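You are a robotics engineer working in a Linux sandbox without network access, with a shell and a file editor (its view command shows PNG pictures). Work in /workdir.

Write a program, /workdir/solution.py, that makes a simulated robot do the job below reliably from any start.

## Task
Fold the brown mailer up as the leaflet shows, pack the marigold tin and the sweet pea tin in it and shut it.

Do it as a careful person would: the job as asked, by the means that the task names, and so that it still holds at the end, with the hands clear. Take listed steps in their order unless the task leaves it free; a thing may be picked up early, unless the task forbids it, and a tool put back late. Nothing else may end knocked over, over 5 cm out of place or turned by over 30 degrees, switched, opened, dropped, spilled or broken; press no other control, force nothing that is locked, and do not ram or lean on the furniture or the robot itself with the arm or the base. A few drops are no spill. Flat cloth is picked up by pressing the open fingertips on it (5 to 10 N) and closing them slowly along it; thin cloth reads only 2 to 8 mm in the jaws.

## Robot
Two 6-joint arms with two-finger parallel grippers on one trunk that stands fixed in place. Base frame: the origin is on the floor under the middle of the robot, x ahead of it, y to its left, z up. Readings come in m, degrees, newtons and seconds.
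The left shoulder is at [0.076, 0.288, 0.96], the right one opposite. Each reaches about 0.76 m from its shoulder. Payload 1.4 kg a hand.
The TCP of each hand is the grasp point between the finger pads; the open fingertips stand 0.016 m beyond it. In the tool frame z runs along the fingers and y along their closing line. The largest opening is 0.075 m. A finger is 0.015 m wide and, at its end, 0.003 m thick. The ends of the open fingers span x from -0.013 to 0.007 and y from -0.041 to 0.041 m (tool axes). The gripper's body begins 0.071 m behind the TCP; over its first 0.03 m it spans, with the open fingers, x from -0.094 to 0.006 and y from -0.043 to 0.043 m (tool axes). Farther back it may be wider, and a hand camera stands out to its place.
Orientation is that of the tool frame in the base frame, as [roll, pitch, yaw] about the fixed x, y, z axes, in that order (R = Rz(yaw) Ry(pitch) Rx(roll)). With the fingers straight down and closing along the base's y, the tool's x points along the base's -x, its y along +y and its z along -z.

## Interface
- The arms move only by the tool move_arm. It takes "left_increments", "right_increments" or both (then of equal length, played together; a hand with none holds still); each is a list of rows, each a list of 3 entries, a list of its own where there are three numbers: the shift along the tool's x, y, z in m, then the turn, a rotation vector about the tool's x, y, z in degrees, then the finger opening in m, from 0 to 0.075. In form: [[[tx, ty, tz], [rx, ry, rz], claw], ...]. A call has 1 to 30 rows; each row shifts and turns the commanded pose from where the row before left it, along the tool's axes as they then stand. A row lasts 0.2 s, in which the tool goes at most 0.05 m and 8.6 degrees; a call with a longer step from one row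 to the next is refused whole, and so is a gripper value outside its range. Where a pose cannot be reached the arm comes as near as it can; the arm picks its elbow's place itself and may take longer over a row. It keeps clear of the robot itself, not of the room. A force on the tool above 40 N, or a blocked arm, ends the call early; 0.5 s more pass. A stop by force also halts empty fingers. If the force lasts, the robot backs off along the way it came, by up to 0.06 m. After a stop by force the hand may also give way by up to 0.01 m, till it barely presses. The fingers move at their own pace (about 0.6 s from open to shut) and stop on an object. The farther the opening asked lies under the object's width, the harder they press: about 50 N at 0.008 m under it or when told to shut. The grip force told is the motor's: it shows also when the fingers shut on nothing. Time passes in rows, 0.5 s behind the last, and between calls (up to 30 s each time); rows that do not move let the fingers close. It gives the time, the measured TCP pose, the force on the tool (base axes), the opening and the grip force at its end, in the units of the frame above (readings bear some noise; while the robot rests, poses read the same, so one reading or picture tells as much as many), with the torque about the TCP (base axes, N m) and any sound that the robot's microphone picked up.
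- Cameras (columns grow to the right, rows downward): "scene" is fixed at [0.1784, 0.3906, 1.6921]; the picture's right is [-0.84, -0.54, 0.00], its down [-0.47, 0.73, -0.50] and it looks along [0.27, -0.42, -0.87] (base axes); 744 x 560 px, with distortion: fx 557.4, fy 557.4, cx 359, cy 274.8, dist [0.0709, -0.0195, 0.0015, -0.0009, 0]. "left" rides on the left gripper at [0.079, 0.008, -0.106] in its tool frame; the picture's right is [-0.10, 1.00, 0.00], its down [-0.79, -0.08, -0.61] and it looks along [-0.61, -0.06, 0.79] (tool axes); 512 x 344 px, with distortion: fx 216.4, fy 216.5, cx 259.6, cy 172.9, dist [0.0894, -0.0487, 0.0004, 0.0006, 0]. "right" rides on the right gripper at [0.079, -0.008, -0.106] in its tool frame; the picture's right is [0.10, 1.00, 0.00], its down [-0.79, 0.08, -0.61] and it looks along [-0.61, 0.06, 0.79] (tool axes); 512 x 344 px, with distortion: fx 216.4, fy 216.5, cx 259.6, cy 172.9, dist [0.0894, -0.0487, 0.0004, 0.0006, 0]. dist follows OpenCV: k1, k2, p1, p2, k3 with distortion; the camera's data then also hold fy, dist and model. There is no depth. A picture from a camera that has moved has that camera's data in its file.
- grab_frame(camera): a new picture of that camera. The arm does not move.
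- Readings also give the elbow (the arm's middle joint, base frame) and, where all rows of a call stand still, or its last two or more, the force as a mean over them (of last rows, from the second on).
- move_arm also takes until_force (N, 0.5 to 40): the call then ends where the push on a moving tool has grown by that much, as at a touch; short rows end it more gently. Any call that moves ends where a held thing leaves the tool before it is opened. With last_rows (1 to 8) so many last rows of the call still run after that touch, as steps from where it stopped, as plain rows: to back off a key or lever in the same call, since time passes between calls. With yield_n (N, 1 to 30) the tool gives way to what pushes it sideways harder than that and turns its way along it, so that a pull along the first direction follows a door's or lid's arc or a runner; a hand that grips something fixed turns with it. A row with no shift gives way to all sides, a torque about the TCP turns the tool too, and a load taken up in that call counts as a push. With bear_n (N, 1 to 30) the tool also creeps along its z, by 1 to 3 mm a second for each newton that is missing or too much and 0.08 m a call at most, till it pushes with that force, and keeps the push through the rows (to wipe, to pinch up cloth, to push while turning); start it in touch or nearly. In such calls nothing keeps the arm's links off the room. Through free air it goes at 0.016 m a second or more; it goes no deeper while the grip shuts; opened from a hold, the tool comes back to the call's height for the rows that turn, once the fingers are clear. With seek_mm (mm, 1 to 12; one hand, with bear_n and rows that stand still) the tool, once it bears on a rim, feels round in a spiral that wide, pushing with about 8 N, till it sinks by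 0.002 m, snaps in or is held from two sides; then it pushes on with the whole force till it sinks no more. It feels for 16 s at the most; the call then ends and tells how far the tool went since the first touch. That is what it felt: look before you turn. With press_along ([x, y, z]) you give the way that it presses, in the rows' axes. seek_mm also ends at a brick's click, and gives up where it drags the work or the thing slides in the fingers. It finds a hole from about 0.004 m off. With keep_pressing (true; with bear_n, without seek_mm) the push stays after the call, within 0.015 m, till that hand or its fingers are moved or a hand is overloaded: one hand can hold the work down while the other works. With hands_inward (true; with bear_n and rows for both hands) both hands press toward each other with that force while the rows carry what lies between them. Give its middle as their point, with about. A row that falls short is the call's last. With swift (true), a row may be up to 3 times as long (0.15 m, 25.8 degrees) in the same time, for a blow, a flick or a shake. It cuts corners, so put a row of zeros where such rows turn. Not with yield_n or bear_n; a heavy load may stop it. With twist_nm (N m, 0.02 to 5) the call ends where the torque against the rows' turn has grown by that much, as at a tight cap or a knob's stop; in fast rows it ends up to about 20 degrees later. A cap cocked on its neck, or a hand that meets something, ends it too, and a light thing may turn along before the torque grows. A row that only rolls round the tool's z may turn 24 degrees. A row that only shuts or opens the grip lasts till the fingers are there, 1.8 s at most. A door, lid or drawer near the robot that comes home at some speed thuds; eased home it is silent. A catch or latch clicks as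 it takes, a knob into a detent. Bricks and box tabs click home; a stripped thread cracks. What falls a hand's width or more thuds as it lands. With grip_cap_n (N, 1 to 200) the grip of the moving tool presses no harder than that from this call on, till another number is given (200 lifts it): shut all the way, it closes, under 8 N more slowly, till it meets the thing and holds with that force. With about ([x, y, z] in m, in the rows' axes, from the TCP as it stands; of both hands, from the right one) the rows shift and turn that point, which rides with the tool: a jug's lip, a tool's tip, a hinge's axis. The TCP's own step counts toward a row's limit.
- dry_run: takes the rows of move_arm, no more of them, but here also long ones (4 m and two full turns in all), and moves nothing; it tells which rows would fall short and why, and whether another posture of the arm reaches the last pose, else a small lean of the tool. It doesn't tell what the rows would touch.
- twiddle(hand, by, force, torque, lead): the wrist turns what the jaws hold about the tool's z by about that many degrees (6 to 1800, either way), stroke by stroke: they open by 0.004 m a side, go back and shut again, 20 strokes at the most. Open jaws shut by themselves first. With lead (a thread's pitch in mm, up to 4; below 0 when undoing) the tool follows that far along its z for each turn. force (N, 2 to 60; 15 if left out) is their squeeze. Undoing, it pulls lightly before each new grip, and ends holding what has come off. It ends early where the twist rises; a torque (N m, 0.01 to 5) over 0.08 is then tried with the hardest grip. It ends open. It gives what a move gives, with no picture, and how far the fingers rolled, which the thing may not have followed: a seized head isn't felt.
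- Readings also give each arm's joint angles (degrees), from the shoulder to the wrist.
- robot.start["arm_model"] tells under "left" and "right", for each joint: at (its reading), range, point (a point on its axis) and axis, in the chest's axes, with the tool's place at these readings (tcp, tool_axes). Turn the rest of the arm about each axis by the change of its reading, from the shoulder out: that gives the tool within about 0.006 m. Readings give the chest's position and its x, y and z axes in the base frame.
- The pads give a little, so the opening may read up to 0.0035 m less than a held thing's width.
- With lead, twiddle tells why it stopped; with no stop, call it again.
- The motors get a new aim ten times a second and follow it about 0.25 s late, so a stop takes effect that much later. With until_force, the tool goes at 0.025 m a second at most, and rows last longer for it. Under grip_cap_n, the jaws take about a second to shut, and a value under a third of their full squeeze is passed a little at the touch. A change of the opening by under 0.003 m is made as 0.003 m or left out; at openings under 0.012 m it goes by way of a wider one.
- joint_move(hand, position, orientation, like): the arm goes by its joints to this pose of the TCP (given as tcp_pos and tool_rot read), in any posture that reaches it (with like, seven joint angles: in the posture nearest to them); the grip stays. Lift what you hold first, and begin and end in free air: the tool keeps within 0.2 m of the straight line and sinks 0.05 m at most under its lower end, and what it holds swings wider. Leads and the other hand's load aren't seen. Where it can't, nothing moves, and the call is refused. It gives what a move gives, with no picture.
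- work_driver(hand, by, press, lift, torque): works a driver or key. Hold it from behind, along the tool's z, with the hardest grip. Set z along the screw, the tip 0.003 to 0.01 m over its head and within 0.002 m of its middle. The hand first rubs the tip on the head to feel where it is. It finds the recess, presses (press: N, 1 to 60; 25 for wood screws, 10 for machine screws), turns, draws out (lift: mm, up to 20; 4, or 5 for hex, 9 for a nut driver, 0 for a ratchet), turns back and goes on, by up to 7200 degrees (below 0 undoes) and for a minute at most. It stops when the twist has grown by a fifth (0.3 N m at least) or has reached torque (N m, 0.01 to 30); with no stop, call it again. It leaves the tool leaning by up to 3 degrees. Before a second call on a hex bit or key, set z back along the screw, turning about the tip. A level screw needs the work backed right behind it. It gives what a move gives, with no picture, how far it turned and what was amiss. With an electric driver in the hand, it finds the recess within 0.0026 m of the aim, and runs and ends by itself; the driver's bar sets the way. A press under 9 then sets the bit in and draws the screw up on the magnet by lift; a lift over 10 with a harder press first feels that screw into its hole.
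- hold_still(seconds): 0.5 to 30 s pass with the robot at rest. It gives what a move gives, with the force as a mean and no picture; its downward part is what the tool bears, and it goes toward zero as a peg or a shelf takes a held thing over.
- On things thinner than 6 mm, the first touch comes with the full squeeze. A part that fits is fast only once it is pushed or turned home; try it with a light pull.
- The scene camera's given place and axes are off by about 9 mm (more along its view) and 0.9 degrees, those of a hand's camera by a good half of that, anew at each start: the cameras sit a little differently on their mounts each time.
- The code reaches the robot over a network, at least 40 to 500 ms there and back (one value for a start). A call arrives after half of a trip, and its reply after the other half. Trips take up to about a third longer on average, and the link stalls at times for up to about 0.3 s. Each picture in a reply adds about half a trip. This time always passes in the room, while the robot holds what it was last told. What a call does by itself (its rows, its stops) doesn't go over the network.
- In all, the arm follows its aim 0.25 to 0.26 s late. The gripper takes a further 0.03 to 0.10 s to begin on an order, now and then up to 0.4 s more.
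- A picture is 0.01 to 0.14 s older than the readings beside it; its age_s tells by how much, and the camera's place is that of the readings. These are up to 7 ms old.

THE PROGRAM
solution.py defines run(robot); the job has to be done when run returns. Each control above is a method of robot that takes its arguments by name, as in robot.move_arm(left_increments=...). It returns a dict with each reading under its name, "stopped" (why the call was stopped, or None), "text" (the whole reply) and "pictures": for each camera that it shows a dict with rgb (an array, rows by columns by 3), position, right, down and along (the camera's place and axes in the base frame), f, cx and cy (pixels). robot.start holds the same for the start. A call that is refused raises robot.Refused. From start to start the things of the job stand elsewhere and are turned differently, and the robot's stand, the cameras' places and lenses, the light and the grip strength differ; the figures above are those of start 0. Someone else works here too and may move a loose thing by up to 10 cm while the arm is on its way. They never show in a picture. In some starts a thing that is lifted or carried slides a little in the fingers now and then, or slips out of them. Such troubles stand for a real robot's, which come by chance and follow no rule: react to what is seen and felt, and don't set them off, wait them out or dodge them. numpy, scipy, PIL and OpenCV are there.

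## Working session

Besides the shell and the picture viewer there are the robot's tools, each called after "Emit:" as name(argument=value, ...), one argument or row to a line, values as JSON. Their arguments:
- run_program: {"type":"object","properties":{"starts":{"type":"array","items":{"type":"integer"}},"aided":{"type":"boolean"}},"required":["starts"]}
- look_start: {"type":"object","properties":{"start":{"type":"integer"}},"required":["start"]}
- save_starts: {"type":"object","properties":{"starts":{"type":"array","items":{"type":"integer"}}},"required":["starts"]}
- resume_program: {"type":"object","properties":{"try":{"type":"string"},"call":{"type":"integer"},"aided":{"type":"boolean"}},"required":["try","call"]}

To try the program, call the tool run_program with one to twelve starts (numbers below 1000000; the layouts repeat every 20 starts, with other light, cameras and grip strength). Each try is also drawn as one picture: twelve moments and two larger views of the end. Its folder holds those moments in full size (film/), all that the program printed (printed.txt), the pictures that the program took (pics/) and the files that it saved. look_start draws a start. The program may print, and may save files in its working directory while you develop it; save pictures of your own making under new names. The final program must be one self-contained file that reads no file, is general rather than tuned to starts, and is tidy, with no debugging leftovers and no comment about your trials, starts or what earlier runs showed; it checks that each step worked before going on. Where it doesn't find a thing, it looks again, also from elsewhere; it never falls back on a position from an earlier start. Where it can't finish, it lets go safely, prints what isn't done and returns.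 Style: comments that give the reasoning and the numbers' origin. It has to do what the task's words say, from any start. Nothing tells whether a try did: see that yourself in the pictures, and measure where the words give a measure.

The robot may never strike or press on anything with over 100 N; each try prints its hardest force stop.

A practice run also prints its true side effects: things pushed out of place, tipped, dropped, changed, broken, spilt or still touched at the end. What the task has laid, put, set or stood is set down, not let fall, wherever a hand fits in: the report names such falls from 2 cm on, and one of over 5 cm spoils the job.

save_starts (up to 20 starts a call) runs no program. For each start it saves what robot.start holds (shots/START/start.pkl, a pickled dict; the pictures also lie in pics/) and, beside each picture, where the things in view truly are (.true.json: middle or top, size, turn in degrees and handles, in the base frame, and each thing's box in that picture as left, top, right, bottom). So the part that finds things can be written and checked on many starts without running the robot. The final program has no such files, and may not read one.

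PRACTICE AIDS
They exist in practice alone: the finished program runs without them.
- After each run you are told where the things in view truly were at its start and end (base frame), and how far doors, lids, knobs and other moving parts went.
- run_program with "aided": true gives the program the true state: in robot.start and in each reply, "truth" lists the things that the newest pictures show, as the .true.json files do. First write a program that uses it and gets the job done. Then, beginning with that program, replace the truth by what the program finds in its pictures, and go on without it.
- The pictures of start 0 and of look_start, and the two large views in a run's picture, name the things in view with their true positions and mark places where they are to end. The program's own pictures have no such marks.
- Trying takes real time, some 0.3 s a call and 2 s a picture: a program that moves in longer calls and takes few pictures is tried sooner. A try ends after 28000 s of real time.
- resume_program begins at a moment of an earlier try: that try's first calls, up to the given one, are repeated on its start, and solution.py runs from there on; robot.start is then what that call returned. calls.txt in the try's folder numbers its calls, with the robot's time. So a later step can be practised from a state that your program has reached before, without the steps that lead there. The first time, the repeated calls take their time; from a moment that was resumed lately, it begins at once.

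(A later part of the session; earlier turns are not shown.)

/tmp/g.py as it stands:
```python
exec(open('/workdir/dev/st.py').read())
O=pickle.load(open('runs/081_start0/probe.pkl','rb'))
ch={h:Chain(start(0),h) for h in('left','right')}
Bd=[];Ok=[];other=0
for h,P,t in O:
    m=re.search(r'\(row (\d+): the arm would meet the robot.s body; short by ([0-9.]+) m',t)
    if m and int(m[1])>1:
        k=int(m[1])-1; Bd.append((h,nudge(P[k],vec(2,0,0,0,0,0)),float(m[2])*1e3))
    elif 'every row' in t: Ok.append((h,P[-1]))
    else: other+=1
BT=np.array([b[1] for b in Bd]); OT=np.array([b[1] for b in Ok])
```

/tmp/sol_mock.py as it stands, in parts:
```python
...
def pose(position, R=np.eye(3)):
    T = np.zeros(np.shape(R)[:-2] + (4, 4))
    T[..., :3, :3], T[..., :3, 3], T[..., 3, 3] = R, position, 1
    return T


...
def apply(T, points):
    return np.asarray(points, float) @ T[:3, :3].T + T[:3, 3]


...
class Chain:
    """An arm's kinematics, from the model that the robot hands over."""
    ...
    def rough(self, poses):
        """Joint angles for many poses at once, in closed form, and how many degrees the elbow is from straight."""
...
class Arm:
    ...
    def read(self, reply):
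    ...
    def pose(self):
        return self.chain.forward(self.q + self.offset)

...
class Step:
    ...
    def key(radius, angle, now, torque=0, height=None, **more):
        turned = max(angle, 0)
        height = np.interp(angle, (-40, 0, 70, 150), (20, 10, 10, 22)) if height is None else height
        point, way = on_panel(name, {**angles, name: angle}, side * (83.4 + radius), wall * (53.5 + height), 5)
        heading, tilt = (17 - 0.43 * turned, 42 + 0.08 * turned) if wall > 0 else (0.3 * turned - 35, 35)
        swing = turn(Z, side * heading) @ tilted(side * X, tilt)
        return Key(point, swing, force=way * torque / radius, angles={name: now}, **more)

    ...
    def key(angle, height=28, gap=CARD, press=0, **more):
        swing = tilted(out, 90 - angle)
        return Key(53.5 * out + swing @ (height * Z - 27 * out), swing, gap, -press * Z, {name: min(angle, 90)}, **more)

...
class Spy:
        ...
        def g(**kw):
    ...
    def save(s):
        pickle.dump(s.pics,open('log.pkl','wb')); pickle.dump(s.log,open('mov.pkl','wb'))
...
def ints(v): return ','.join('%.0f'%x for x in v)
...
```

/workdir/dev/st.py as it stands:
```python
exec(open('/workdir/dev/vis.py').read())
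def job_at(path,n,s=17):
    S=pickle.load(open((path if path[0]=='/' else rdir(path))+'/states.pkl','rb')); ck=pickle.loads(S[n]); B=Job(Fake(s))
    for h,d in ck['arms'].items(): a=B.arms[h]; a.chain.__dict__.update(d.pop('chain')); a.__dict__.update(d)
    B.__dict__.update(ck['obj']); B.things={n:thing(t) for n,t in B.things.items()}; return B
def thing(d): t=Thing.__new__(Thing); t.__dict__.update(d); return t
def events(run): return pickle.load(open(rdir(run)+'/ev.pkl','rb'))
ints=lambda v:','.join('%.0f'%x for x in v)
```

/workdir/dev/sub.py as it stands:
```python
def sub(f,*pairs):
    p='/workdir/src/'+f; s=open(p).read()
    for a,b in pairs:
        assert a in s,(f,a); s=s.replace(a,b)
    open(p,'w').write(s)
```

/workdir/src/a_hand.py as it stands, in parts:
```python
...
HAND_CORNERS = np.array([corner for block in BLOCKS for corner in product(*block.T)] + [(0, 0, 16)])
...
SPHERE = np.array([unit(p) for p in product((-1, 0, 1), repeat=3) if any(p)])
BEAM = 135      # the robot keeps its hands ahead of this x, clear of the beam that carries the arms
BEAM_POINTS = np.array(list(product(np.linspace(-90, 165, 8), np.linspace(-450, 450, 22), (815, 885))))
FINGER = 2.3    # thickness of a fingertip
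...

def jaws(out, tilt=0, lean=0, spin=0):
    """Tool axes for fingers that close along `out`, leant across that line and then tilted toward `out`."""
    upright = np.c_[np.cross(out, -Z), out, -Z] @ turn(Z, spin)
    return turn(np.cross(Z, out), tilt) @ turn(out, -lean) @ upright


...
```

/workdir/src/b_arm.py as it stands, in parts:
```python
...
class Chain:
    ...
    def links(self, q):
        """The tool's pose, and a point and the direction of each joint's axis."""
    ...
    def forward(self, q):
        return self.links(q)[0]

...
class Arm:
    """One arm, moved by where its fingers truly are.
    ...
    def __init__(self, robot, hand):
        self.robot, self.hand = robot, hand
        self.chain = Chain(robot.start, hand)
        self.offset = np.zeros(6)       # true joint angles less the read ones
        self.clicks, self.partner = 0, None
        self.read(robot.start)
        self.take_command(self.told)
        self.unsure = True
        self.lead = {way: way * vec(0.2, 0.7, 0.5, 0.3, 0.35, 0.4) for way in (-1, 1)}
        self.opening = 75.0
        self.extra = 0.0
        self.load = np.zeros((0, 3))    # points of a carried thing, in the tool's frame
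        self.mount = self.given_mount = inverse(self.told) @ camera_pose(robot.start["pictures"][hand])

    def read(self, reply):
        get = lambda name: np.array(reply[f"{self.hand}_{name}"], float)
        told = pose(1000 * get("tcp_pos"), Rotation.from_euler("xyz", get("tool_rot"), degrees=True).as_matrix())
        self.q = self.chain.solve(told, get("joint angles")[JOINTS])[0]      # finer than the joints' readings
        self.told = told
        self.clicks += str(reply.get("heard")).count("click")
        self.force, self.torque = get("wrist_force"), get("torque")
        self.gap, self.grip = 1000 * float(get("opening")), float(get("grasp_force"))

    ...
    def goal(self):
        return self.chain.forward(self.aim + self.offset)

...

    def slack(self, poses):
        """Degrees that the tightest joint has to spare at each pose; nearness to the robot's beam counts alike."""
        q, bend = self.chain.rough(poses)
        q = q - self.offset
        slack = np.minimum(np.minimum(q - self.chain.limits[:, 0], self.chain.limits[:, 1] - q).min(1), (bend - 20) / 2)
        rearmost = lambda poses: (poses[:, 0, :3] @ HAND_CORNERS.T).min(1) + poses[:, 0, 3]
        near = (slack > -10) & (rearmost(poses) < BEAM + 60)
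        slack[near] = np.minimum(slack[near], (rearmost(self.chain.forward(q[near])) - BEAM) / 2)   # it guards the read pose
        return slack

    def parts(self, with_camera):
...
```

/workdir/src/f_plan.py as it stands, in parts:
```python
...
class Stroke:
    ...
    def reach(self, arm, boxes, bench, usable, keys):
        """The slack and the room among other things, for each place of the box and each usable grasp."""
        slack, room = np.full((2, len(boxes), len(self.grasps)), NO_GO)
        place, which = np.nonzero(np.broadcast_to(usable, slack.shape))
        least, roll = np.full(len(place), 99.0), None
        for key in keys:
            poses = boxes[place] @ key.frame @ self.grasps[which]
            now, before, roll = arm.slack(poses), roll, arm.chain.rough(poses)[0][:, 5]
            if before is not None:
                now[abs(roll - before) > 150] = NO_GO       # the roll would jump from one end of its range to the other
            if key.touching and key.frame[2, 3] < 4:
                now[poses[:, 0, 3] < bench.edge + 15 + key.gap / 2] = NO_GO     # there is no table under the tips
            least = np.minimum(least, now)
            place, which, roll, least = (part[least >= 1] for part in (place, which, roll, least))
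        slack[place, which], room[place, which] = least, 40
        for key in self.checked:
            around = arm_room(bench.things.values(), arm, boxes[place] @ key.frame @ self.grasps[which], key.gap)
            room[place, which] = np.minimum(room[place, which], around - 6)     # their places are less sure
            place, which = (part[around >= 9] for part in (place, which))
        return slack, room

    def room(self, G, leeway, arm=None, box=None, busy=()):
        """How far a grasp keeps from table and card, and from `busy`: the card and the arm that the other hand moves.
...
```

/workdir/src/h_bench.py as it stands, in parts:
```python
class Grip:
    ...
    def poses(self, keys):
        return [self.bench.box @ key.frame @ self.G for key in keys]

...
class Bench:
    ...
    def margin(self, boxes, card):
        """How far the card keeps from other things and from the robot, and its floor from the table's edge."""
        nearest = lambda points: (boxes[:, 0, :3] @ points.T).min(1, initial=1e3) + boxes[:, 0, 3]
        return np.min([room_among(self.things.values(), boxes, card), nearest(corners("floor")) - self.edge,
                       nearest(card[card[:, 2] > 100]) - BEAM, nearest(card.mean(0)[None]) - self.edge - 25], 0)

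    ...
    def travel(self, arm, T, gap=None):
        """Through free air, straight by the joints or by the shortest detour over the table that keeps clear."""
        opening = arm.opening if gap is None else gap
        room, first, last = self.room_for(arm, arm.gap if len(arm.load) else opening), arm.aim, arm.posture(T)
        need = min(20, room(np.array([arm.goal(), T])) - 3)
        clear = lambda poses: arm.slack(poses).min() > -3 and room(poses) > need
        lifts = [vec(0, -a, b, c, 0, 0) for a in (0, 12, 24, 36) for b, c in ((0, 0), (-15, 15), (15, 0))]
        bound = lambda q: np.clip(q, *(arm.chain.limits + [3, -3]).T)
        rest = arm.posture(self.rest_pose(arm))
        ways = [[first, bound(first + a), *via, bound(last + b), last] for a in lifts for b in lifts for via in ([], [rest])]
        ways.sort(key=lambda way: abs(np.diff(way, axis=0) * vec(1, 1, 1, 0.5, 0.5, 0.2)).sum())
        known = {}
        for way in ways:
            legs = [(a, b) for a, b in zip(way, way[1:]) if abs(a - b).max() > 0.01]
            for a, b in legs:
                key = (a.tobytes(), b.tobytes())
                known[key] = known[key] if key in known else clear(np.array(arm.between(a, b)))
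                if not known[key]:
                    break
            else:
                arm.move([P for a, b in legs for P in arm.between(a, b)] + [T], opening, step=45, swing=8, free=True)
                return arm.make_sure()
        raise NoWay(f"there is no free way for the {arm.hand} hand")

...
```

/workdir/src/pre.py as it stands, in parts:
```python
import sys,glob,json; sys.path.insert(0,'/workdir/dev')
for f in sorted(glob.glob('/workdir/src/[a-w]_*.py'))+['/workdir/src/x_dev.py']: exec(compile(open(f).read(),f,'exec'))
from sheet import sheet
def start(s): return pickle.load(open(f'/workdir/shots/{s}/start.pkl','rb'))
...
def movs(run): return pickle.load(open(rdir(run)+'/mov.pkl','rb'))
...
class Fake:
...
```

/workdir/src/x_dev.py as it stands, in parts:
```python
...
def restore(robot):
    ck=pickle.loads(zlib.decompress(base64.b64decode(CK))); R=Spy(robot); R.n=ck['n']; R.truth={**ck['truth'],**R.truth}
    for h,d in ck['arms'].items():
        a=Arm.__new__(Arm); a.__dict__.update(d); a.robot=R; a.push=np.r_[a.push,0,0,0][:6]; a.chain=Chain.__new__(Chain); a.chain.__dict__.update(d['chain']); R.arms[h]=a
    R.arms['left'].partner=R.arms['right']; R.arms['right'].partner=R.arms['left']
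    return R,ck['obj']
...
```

```bash
cd /workdir; export OMP_NUM_THREADS=1; cat > /tmp/t.py <<'EOF'
exec(open('/tmp/g.py').read())
def body(P,b):
    d=np.stack([P[...,0]-b[0],P[...,2]-b[1]],-1)
    slab=np.linalg.norm(np.maximum(d,0),axis=-1)+np.minimum(d.max(-1),0)
    col=np.hypot(P[...,0]-76,abs(P[...,1])-288)-b[2]
    return np.minimum(slab,col)
def hd(Ts,x,arg=False):
    S=x[3:].reshape(-1,4); S=np.vstack([S,S*[1,-1,1,1]])
    d=body(S[:,:3]@Ts[:,:3,:3].transpose(0,2,1)+Ts[:,None,:3,3],x[:3])-S[:,3]
    return d.argmin(1)%(len(S)//2) if arg else d.min(1)
rng=np.random.default_rng(0); res=[]
for it in range(10):
    S=np.array([(0,2,0,30),(-20,5,-45,45),(-65,15,-65,45),(-20,20,-85,40),(70,3,-105,35),(-45,3,-175,50)],float)+rng.normal(0,8,(6,4))
    x0=np.r_[140+rng.normal(0,10),820+rng.normal(0,10),40,S.ravel()]
    f=lambda x:np.r_[hd(BT,x),np.minimum(hd(OT,x),0),(x-x0)/40]
    r=least_squares(f,x0,loss='soft_l1',f_scale=2,max_nfev=60); res.append((r.cost,r.x))
c,x=min(res,key=lambda r:r[0]); print([round(r[0]) for r in res]); print(x[:3]); print(x[3:].reshape(-1,4)); d=hd(BT,x); k=hd(BT,x,True)
print('boundary',np.percentile(d,[0,2,10,25,50,75,90,98,100]),'ok',np.percentile(hd(OT,x),[0,2,10]))
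for j in range(6): print(j,(k==j).sum(),np.percentile(d[k==j],[0,10,50,90,100]) if (k==j).any() else '')
for e,(h,T,_) in zip(d,Bd):
    if abs(e)>14: print('%.0f'%e,h[0],'tcp',ints(T[:3,3]),'q',ints(ch[h].rough(T)[0]))
np.save('/tmp/guard.npy',x)
EOF
python3 /tmp/t.py 2>&1 | head -50
```

```text
[5538, 5054, 5071, 5066, 5045, 5046, 5049, 5052, 5576, 5073]
[146.8 857.5  21.1]
[[  -5.4  -33.1   -9.3   31.3]
 [ -36.5    7.6  -51.1   43.8]
 [ -82.    47.3  -63.7   31.2]
 [ -13.5   31.6  -58.8   48.5]
 [  91.9    3.4 -126.4   21.2]
 [ -39.6   -0.  -187.6   40.2]]
boundary [-58.  -31.5  -8.9  -2.4   0.4   2.8   5.6  10.9  51.6] ok [-71.8 -45.6 -10.7]
0 155 [-58.  -16.    0.5   7.3  15.2]
1 0 
2 98 [-28.1  -8.9   0.4   3.4  51.6]
3 104 [-53.5  -3.6   0.4   2.9   9.1]
4 112 [-46.9  -7.9   0.3   6.9   9.7]
5 19 [-11.3  -7.5   0.8  16.8  43. ]
-21 l tcp 152,360,759 q -17,48,126,50,100,0
-30 l tcp 171,281,776 q 46,59,120,61,117,14
-23 l tcp 149,138,746 q 28,37,139,21,57,21
-16 l tcp 263,230,766 q 53,21,158,5,148,105
-16 l tcp 238,441,769 q -41,17,139,32,101,100
-34 l tcp 147,450,835 q -47,37,113,70,109,23
-27 l tcp 297,-49,757 q 68,37,125,-14,134,65
-14 l tcp 162,377,770 q -8,33,138,38,109,-13
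-21 l tcp 224,188,751 q 62,71,96,74,117,-25
-23 l tcp 301,378,770 q -48,25,163,-41,39,-7
-15 l tcp 262,-70,763 q 75,64,66,62,114,-46
-21 l tcp 183,365,767 q -33,37,128,53,72,-69
-41 l tcp 129,343,756 q -14,53,127,51,97,-7
52 l tcp 335,-4,747 q 45,49,148,-73,70,-100
-31 l tcp 293,-6,760 q 61,33,148,-50,121,59
15 l tcp 159,239,911 q -14,6,137,72,62,7
-53 l tcp 168,437,756 q -56,16,148,17,90,17
-39 l tcp 152,427,769 q -0,49,140,31,136,-11
-32 l tcp 238,363,751 q -49,22,153,18,43,-103
43 l tcp 342,241,746 q -21,58,157,-69,40,98
-19 l tcp 167,122,797 q 15,49,130,41,33,10
30 l tcp 401,-40,768 q 64,61,112,-49,142,-84
-31 l tcp 138,418,765 q -21,42,133,40,118,-7
-17 l tcp 158,-95,770 q 57,45,110,13,53,64
-21 l tcp 150,51,770 q 49,54,100,61,63,35
-17 l tcp 177,382,748 q -39,66,102,72,96,39
-23 l tcp 242,409,756 q -66,56,117,50,52,35
-23 l tcp 167,-30,757 q 45,52,114,24,39,79
-16 l tcp 259,326,767 q -50,53,127,49,52,71
-32 l tcp 149,422,798 q -35,50,113,67,109,6
-39 l tcp 137,311,747 q 18,50,133,44,108,22
-28 r tcp 235,-407,816 q -64,42,120,60,58,39
-24 r tcp 145,-442,796 q -22,50,122,58,129,8
-37 r tcp 132,-176,748 q 30,50,125,46,72,28
-47 r tcp 236,71,764 q 55,42,146,-68,76,44
```

```bash
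cd /workdir; export OMP_NUM_THREADS=1; cat > /tmp/t.py <<'EOF'
exec(open('/tmp/g.py').read())
def body(P,b):
    d=np.stack([P[...,0]-b[0],np.maximum(P[...,2]-b[1],b[3]-P[...,2])],-1)
    slab=np.linalg.norm(np.maximum(d,0),axis=-1)+np.minimum(d.max(-1),0)
    col=np.maximum(np.hypot(P[...,0]-76,abs(P[...,1])-288)-b[2],b[1]-P[...,2])
    return np.minimum(slab,col)
def hd(Ts,x,arg=False):
    S=x[4:].reshape(-1,4); S=np.vstack([S,S*[1,-1,1,1]])
    d=body(S[:,:3]@Ts[:,:3,:3].transpose(0,2,1)+Ts[:,None,:3,3],x[:4])-S[:,3]
    return d.argmin(1)%(len(S)//2) if arg else d.min(1)
rng=np.random.default_rng(0); res=[]
for it in range(14):
    S=np.array([(0,30,0,25),(-20,25,-55,40),(-75,35,-65,30),(-20,25,-85,40),(85,3,-115,25),(-45,3,-175,50)],float)+rng.normal(0,8,(6,4))
    x0=np.r_[145+rng.normal(0,10),850+rng.normal(0,10),30,815,S.ravel()]
    f=lambda x:np.r_[hd(BT,x),np.minimum(hd(OT,x),0),(x-x0)/40]
    r=least_squares(f,x0,loss='soft_l1',f_scale=2,max_nfev=80); res.append((r.cost,r.x))
c,x=min(res,key=lambda r:r[0]); print([round(r[0]) for r in res]); print(x[:4]); print(x[4:].reshape(-1,4)); d=hd(BT,x); k=hd(BT,x,True)
print('boundary',np.percentile(d,[0,2,10,25,50,75,90,98,100]),'ok',np.percentile(hd(OT,x),[0,2,10]))
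for j in range(6): print(j,(k==j).sum(),np.percentile(d[k==j],[0,10,50,90,100]) if (k==j).any() else '')
for e,(h,T,_) in zip(d,Bd):
    if abs(e)>12: print('%.0f'%e,h[0],'tcp',ints(T[:3,3]),'q',ints(ch[h].rough(T)[0]))
for e,(h,T) in zip(hd(OT,x),Ok):
    if e<-15: print('ok %.0f'%e,h[0],'tcp',ints(T[:3,3]),'q',ints(ch[h].rough(T)[0]),end=' | ')
np.save('/tmp/guard.npy',x)
EOF
python3 /tmp/t.py 2>&1 | head -40 | cut -c1-900
```

```text
[2669, 2701, 2695, 2695, 2603, 2693, 2692, 2689, 5503, 2596, 2717, 2632, 2688, 2693]
[154.8 855.3  29.1 801.2]
[[  -2.    34.9    2.1   20. ]
 [ -34.    33.4  -46.2   34.3]
 [ -81.9   49.5  -63.3   22.6]
 [  -6.8   44.8  -52.6   27.3]
 [  84.6    0.8 -124.4   21.3]
 [ -36.7   -0.  -181.9   36.9]]
boundary [-41.1 -12.4  -3.6  -1.5   0.1   1.9   4.5   8.8  56.6] ok [-42.8 -29.2  -3.5]
0 119 [-27.2  -3.1   0.    3.3  10.8]
1 17 [-35.7  -2.1  -0.2   2.4   4.7]
2 83 [-21.6  -3.    0.1   2.3  15.4]
3 134 [-41.1  -2.8   0.3   3.8   9.5]
4 108 [-18.3  -6.7   0.4   6.3  17.2]
5 27 [-22.6  -7.9   0.2  20.2  56.6]
-17 l tcp 238,441,769 q -41,17,139,32,101,100
-27 l tcp 147,450,835 q -47,37,113,70,109,23
15 l tcp 279,-89,777 q 77,52,89,27,129,-31
-18 l tcp 183,365,767 q -33,37,128,53,72,-69
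57 l tcp 335,-4,747 q 45,49,148,-73,70,-100
17 l tcp 159,239,911 q -14,6,137,72,62,7
-36 l tcp 168,437,756 q -56,16,148,17,90,17
42 l tcp 342,241,746 q -21,58,157,-69,40,98
31 l tcp 401,-40,768 q 64,61,112,-49,142,-84
13 l tcp 360,-10,753 q 61,47,134,-59,138,29
-23 l tcp 242,409,756 q -66,56,117,50,52,35
-23 l tcp 149,422,798 q -35,50,113,67,109,6
-13 l tcp 203,358,877 q 33,-7,154,58,122,-86
-22 r tcp 235,-407,816 q -64,42,120,60,58,39
-27 r tcp 145,-442,796 q -22,50,122,58,129,8
-12 r tcp 208,-417,791 q -54,33,123,50,77,17
-12 r tcp 329,-50,750 q 62,43,143,-56,134,-9
-41 r tcp 130,-423,781 q -42,39,126,51,107,4
ok -26 l tcp 265,444,760 q -66,40,130,38,27,-103 | ok -43 l tcp 301,413,774 q -64,46,146,-15,28,64 | ok -16 l tcp 135,447,778 q -21,35,140,31,132,2 | ok -17 l tcp 187,413,797 q -43,10,142,33,88,-2 | ok -28 l tcp 249,447,748 q -70,66,103,67,55,69 | ok -32 r tcp 174,-450,833 q -58,-8,147,32,87,11 | ok -31 r tcp 227,-417,774 q -45,6,152,19,63,-84 | ok -29 r tcp 178,-435,807 q -60,46,108,70,72,-20 | 
```

```bash
cd /workdir; cat > /tmp/t.py <<'EOF'
exec(open('/workdir/dev/st.py').read())
S0=np.array([(-2,35,2,20),(-34,33,-46,34),(-82,50,-63,23),(-7,45,-53,27),(85,0,-124,22),(-37,0,-182,37)],float)
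def hd(T,gap,k):
    S=S0.copy(); S[[0,1,2,3],1]-=k*(75-gap)/2; S=np.vstack([S,S*[1,-1,1,1]]); P=apply(T,S[:,:3])
    d=np.stack([P[:,0]-155,abs(P[:,2]-828)-27,abs(P[:,1])-410],-1); d=np.linalg.norm(np.maximum(d,0),axis=-1)+np.minimum(d.max(-1),0)-S[:,3]
    return d.min(),d.argmin()%6
stops=[];free=[]
for d in sorted(glob.glob('/workdir/runs/080*'))+sorted(glob.glob('/workdir/runs/079*')):
    s=int(d.split('start')[1]); M=movs(d.split('/')[-1]); ch={h:Chain(start(s),h) for h in('left','right')}
    for m in M:
        r=m['r']; k=[k for k in r if 'out of reach' in k]
        for h in m['hand']:
            T=pose(1000*np.array(r[h+'_tcp_pos']),Rotation.from_euler('xyz',r[h+'_tool_rot'],degrees=True).as_matrix()); g=1000*r[h+'_opening']
            e=(hd(T,g,0),hd(T,g,1),g)
            if k and k[0].startswith(h) and 'meet the robot' in r[k[0]]: stops.append(e)
            elif not k: free.append(e)
print(' '.join('%.0f/%.0f(%d,g%.0f)'%(a[0],b[0],b[1],g) for a,b,g in stops))
print(' '.join('%.0f/%.0f(%d,g%.0f)'%(a[0],b[0],b[1],g) for a,b,g in sorted(free,key=lambda e:e[0][0])[:25]))
EOF
python3 /tmp/t.py
```

```text
2/2(4,g30) 4/4(4,g0) 17/17(4,g0) 17/17(4,g0) 17/17(4,g0) 15/15(4,g0) 15/15(4,g0) 14/14(4,g0) 11/11(4,g0) 11/11(4,g0) 11/11(4,g0) 20/20(4,g0) 20/20(4,g0) 18/18(4,g0) 2/2(4,g75) 2/2(4,g0) 5/5(1,g75) 3/4(3,g73) 6/7(3,g73) 4/5(3,g73) 3/33(0,g0) 6/6(4,g0) 10/10(4,g0) 11/11(4,g0) 10/10(4,g0) 10/10(4,g0) 10/10(4,g0) 10/10(4,g0) 10/10(4,g0) 4/4(4,g0) 4/4(4,g0) 20/20(4,g0) 20/20(4,g0) 20/20(4,g0) 12/12(4,g0) 12/12(4,g0) 4/4(4,g0) 22/22(4,g0) 22/22(4,g0) 21/21(4,g0) 9/9(4,g0) 9/9(4,g0) 9/9(4,g0) 0/0(3,g75) 2/2(3,g75) 1/1(3,g75) 13/36(4,g0) 16/38(4,g0) 9/9(4,g0) 9/9(4,g0) -2/7(2,g40) -6/6(2,g40) -4/6(2,g40) -6/5(2,g40) -5/6(2,g40)
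-15/20(2,g2) -14/7(2,g30) 0/0(4,g0) 2/2(4,g75) 3/3(4,g0) 5/5(4,g0) 6/27(0,g0) 6/30(2,g0) 6/30(2,g0) 6/38(4,g0) 6/30(2,g0) 7/30(2,g0) 7/31(2,g0) 7/31(2,g0) 7/7(4,g6) 7/21(2,g0) 8/11(4,g0) 9/9(4,g30) 9/9(4,g0) 9/9(4,g0) 9/9(4,g0) 9/9(4,g0) 10/32(0,g0) 10/27(2,g0) 11/11(4,g0)
```

```bash
cd /workdir; cat > /tmp/e.py <<'EOF'
exec(open('/workdir/dev/sub.py').read())
sub('a_hand.py',
('''BEAM = 135      # the robot keeps its hands ahead of this x, clear of the beam that carries the arms
''','''# The robot refuses moves that bring these balls (x, y, z, radius in the tool's frame) to the beam that carries its arms.
GUARD = np.array([(x, side * y, z, radius) for side in (-1, 1) for x, y, z, radius in (
    (-2, 35, 2, 20), (-34, 33, -46, 34), (-82, 50, -63, 23), (-7, 45, -53, 27), (85, 0, -124, 28), (-37, 0, -182, 40))], float)
'''),
('''def jaws(''','''def off_beam(points):
    """How far points are from the robot's beam, and from the feet of the arms on it."""
    x, y, z = points[..., 0], abs(points[..., 1]), points[..., 2]
    out = np.stack([x - 155, y - 420, abs(z - 828) - 27], -1)
    return np.minimum(np.linalg.norm(np.maximum(out, 0), axis=-1) + np.minimum(out.max(-1), 0), np.hypot(x - 76, y - 288) - 35)


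def jaws('''))
sub('b_arm.py',
('''    def slack(self, poses):
        """Degrees that the tightest joint has to spare at each pose; nearness to the robot's beam counts alike."""
''','''    def slack(self, poses, push=0):
        """Degrees that the tightest joint has to spare at each pose. Nearness to the robot's beam counts alike,
        and so does nearness to a posture that the robot has refused."""
'''),
('''        rearmost = lambda poses: (poses[:, 0, :3] @ HAND_CORNERS.T).min(1) + poses[:, 0, 3]
        near = (slack > -10) & (rearmost(poses) < BEAM + 60)
        slack[near] = np.minimum(slack[near], (rearmost(self.chain.forward(q[near])) - BEAM) / 2)   # it guards the read pose
        return slack
''','''        near = (slack > -10) & ((poses[:, 0, :3] @ GUARD[:, :3].T).min(1) + poses[:, 0, 3] < 260)
        read, joints, _ = self.chain.links(q[near])
        hand = off_beam(GUARD[:, :3] @ read[:, :3, :3].transpose(0, 2, 1) + read[:, None, :3, 3]) - GUARD[:, 3]
        # It is the command that is guarded, and for a push that is wound up by some 1.6 mm to the newton.
        slack[near] = np.minimum(slack[near], (np.minimum(hand.min(1), off_beam(joints[3]) - 55) - 5 - 1.6 * push) / 2)
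        return np.min([slack] + [abs(q - refused).max(1) - 6 for refused in self.refused], 0)
'''),
('''        self.clicks, self.partner = 0, None
''','''        self.clicks, self.partner, self.refused = 0, None, []
'''),
('''        self.force, self.torque = get(''','''        if any(key.startswith(self.hand) and "out of reach" in key for key in reply):
            self.refused = self.refused[-2:] + [self.q]
        self.force, self.torque = get('''),
)
sub('f_plan.py',('arm.slack(poses), roll,','arm.slack(poses, np.linalg.norm(key.force)), roll,'))
sub('h_bench.py',('nearest(card[card[:, 2] > 100]) - BEAM,','nearest(card[card[:, 2] > 50]) - 150,'),
('''        need = min(20, room(np.array([arm.goal(), T])) - 3)
        clear = lambda poses: arm.slack(poses).min() > -3 and room(poses) > need
''','''        ends = np.array([arm.goal(), T])
        need, spare = min(20, room(ends) - 3), min(0, arm.slack(ends).min()) - 1
        clear = lambda poses: arm.slack(poses).min() > spare and room(poses) > need
'''))
sub('x_dev.py',("a.robot=R;","a.robot=R; a.refused=getattr(a,'refused',[]);"))
EOF
python3 /tmp/e.py; grep -n BEAM src/[a-w]_*.py | cut -c1-120; cat > /tmp/t.py <<'EOF'
exec(open('/tmp/g.py').read())
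A={h:Arm(Fake(0),h) for h in('left','right')}
s=np.array([A[h].slack(T[None])[0] for h,T,_ in Bd]); print('boundary slack',np.percentile(s,[0,5,50,90,98,100]))
for x,(h,T,_) in zip(s,Bd):
    if x>1: q=ch[h].rough(T)[0]; J=ch[h].links(q)[1]; print('%.0f'%x,ints(q),[round(float(off_beam(j))) for j in J[3:]])
s=np.array([A[h].slack(T[None])[0] for h,T in Ok]); print('ok',np.percentile(s,[0,5,25,50]))
print(np.percentile([off_beam(ch[h].links(ch[h].rough(T)[0])[1][3]) for h,T,*_ in Ok+Bd],[0,1,3,10]))
EOF
python3 /tmp/t.py
```

```text
src/a_hand.py:13:BEAM_POINTS = np.array(list(product(np.linspace(-90, 165, 8), np.linspace(-450, 450, 22), (815, 885))))
src/l_watch.py:23:        parts = [BEAM_POINTS] + [part for each in self.arms.values() for part in each.parts(each is no
boundary slack [-18.   -7.5  -2.9  -1.    1.    4.7]
2 -24,-3,138,54,115,20 [178, 204, 157]
1 -41,17,139,32,101,100 [190, 156, 103]
5 77,52,89,27,129,-31 [114, 52, 34]
2 53,48,98,42,59,6 [183, 167, 124]
2 47,53,101,48,53,-12 [187, 179, 131]
1 -66,56,117,50,52,35 [185, 164, 112]
1 46,-11,158,3,76,-80 [100, 162, 109]
2 -51,28,153,9,45,74 [104, 76, 41]
2 67,25,144,-29,110,-94 [114, 87, 48]
2 -42,39,126,51,107,4 [182, 147, 94]
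ok [-14.1  -8.   -2.6   1.4]
[24.  50.8 59.2 89.7]
```

```bash
cd /workdir; ls; wc -l src/*.py; cat mk.sh; ls runs | tail -15
```

```text
ck.py
dev
mk.sh
mock.py
mockpre.txt
old
pics
runs
shots
solution.py
src
start0
    97 src/a_geom.py
    74 src/a_hand.py
   294 src/b_arm.py
   103 src/c_model.py
    77 src/d_cam.py
   167 src/d_fit.py
    50 src/e_flat.py
    34 src/e_state.py
    69 src/e_things.py
   201 src/f_plan.py
   322 src/g_strokes.py
   136 src/h_bench.py
    54 src/i_steps.py
    92 src/l_watch.py
   160 src/l_xsurvey.py
   141 src/m_mover.py
   158 src/n_job.py
   120 src/o_run.py
    16 src/pre.py
     1 src/t1.py
    19 src/t2.py
    43 src/x_dev.py
     2 src/y_ck.py
    94 src/z1.py
  2524 total
#!/bin/bash
cd /workdir/src; cat [a-w]_*.py x_dev.py "$@" > ../solution.py
075_start9
076_start9
077_start9
078_start9
079_start17
079_start9
080_start0
080_start1
080_start12
080_start17
080_start19
080_start2
080_start6
080_start9
081_start0
```

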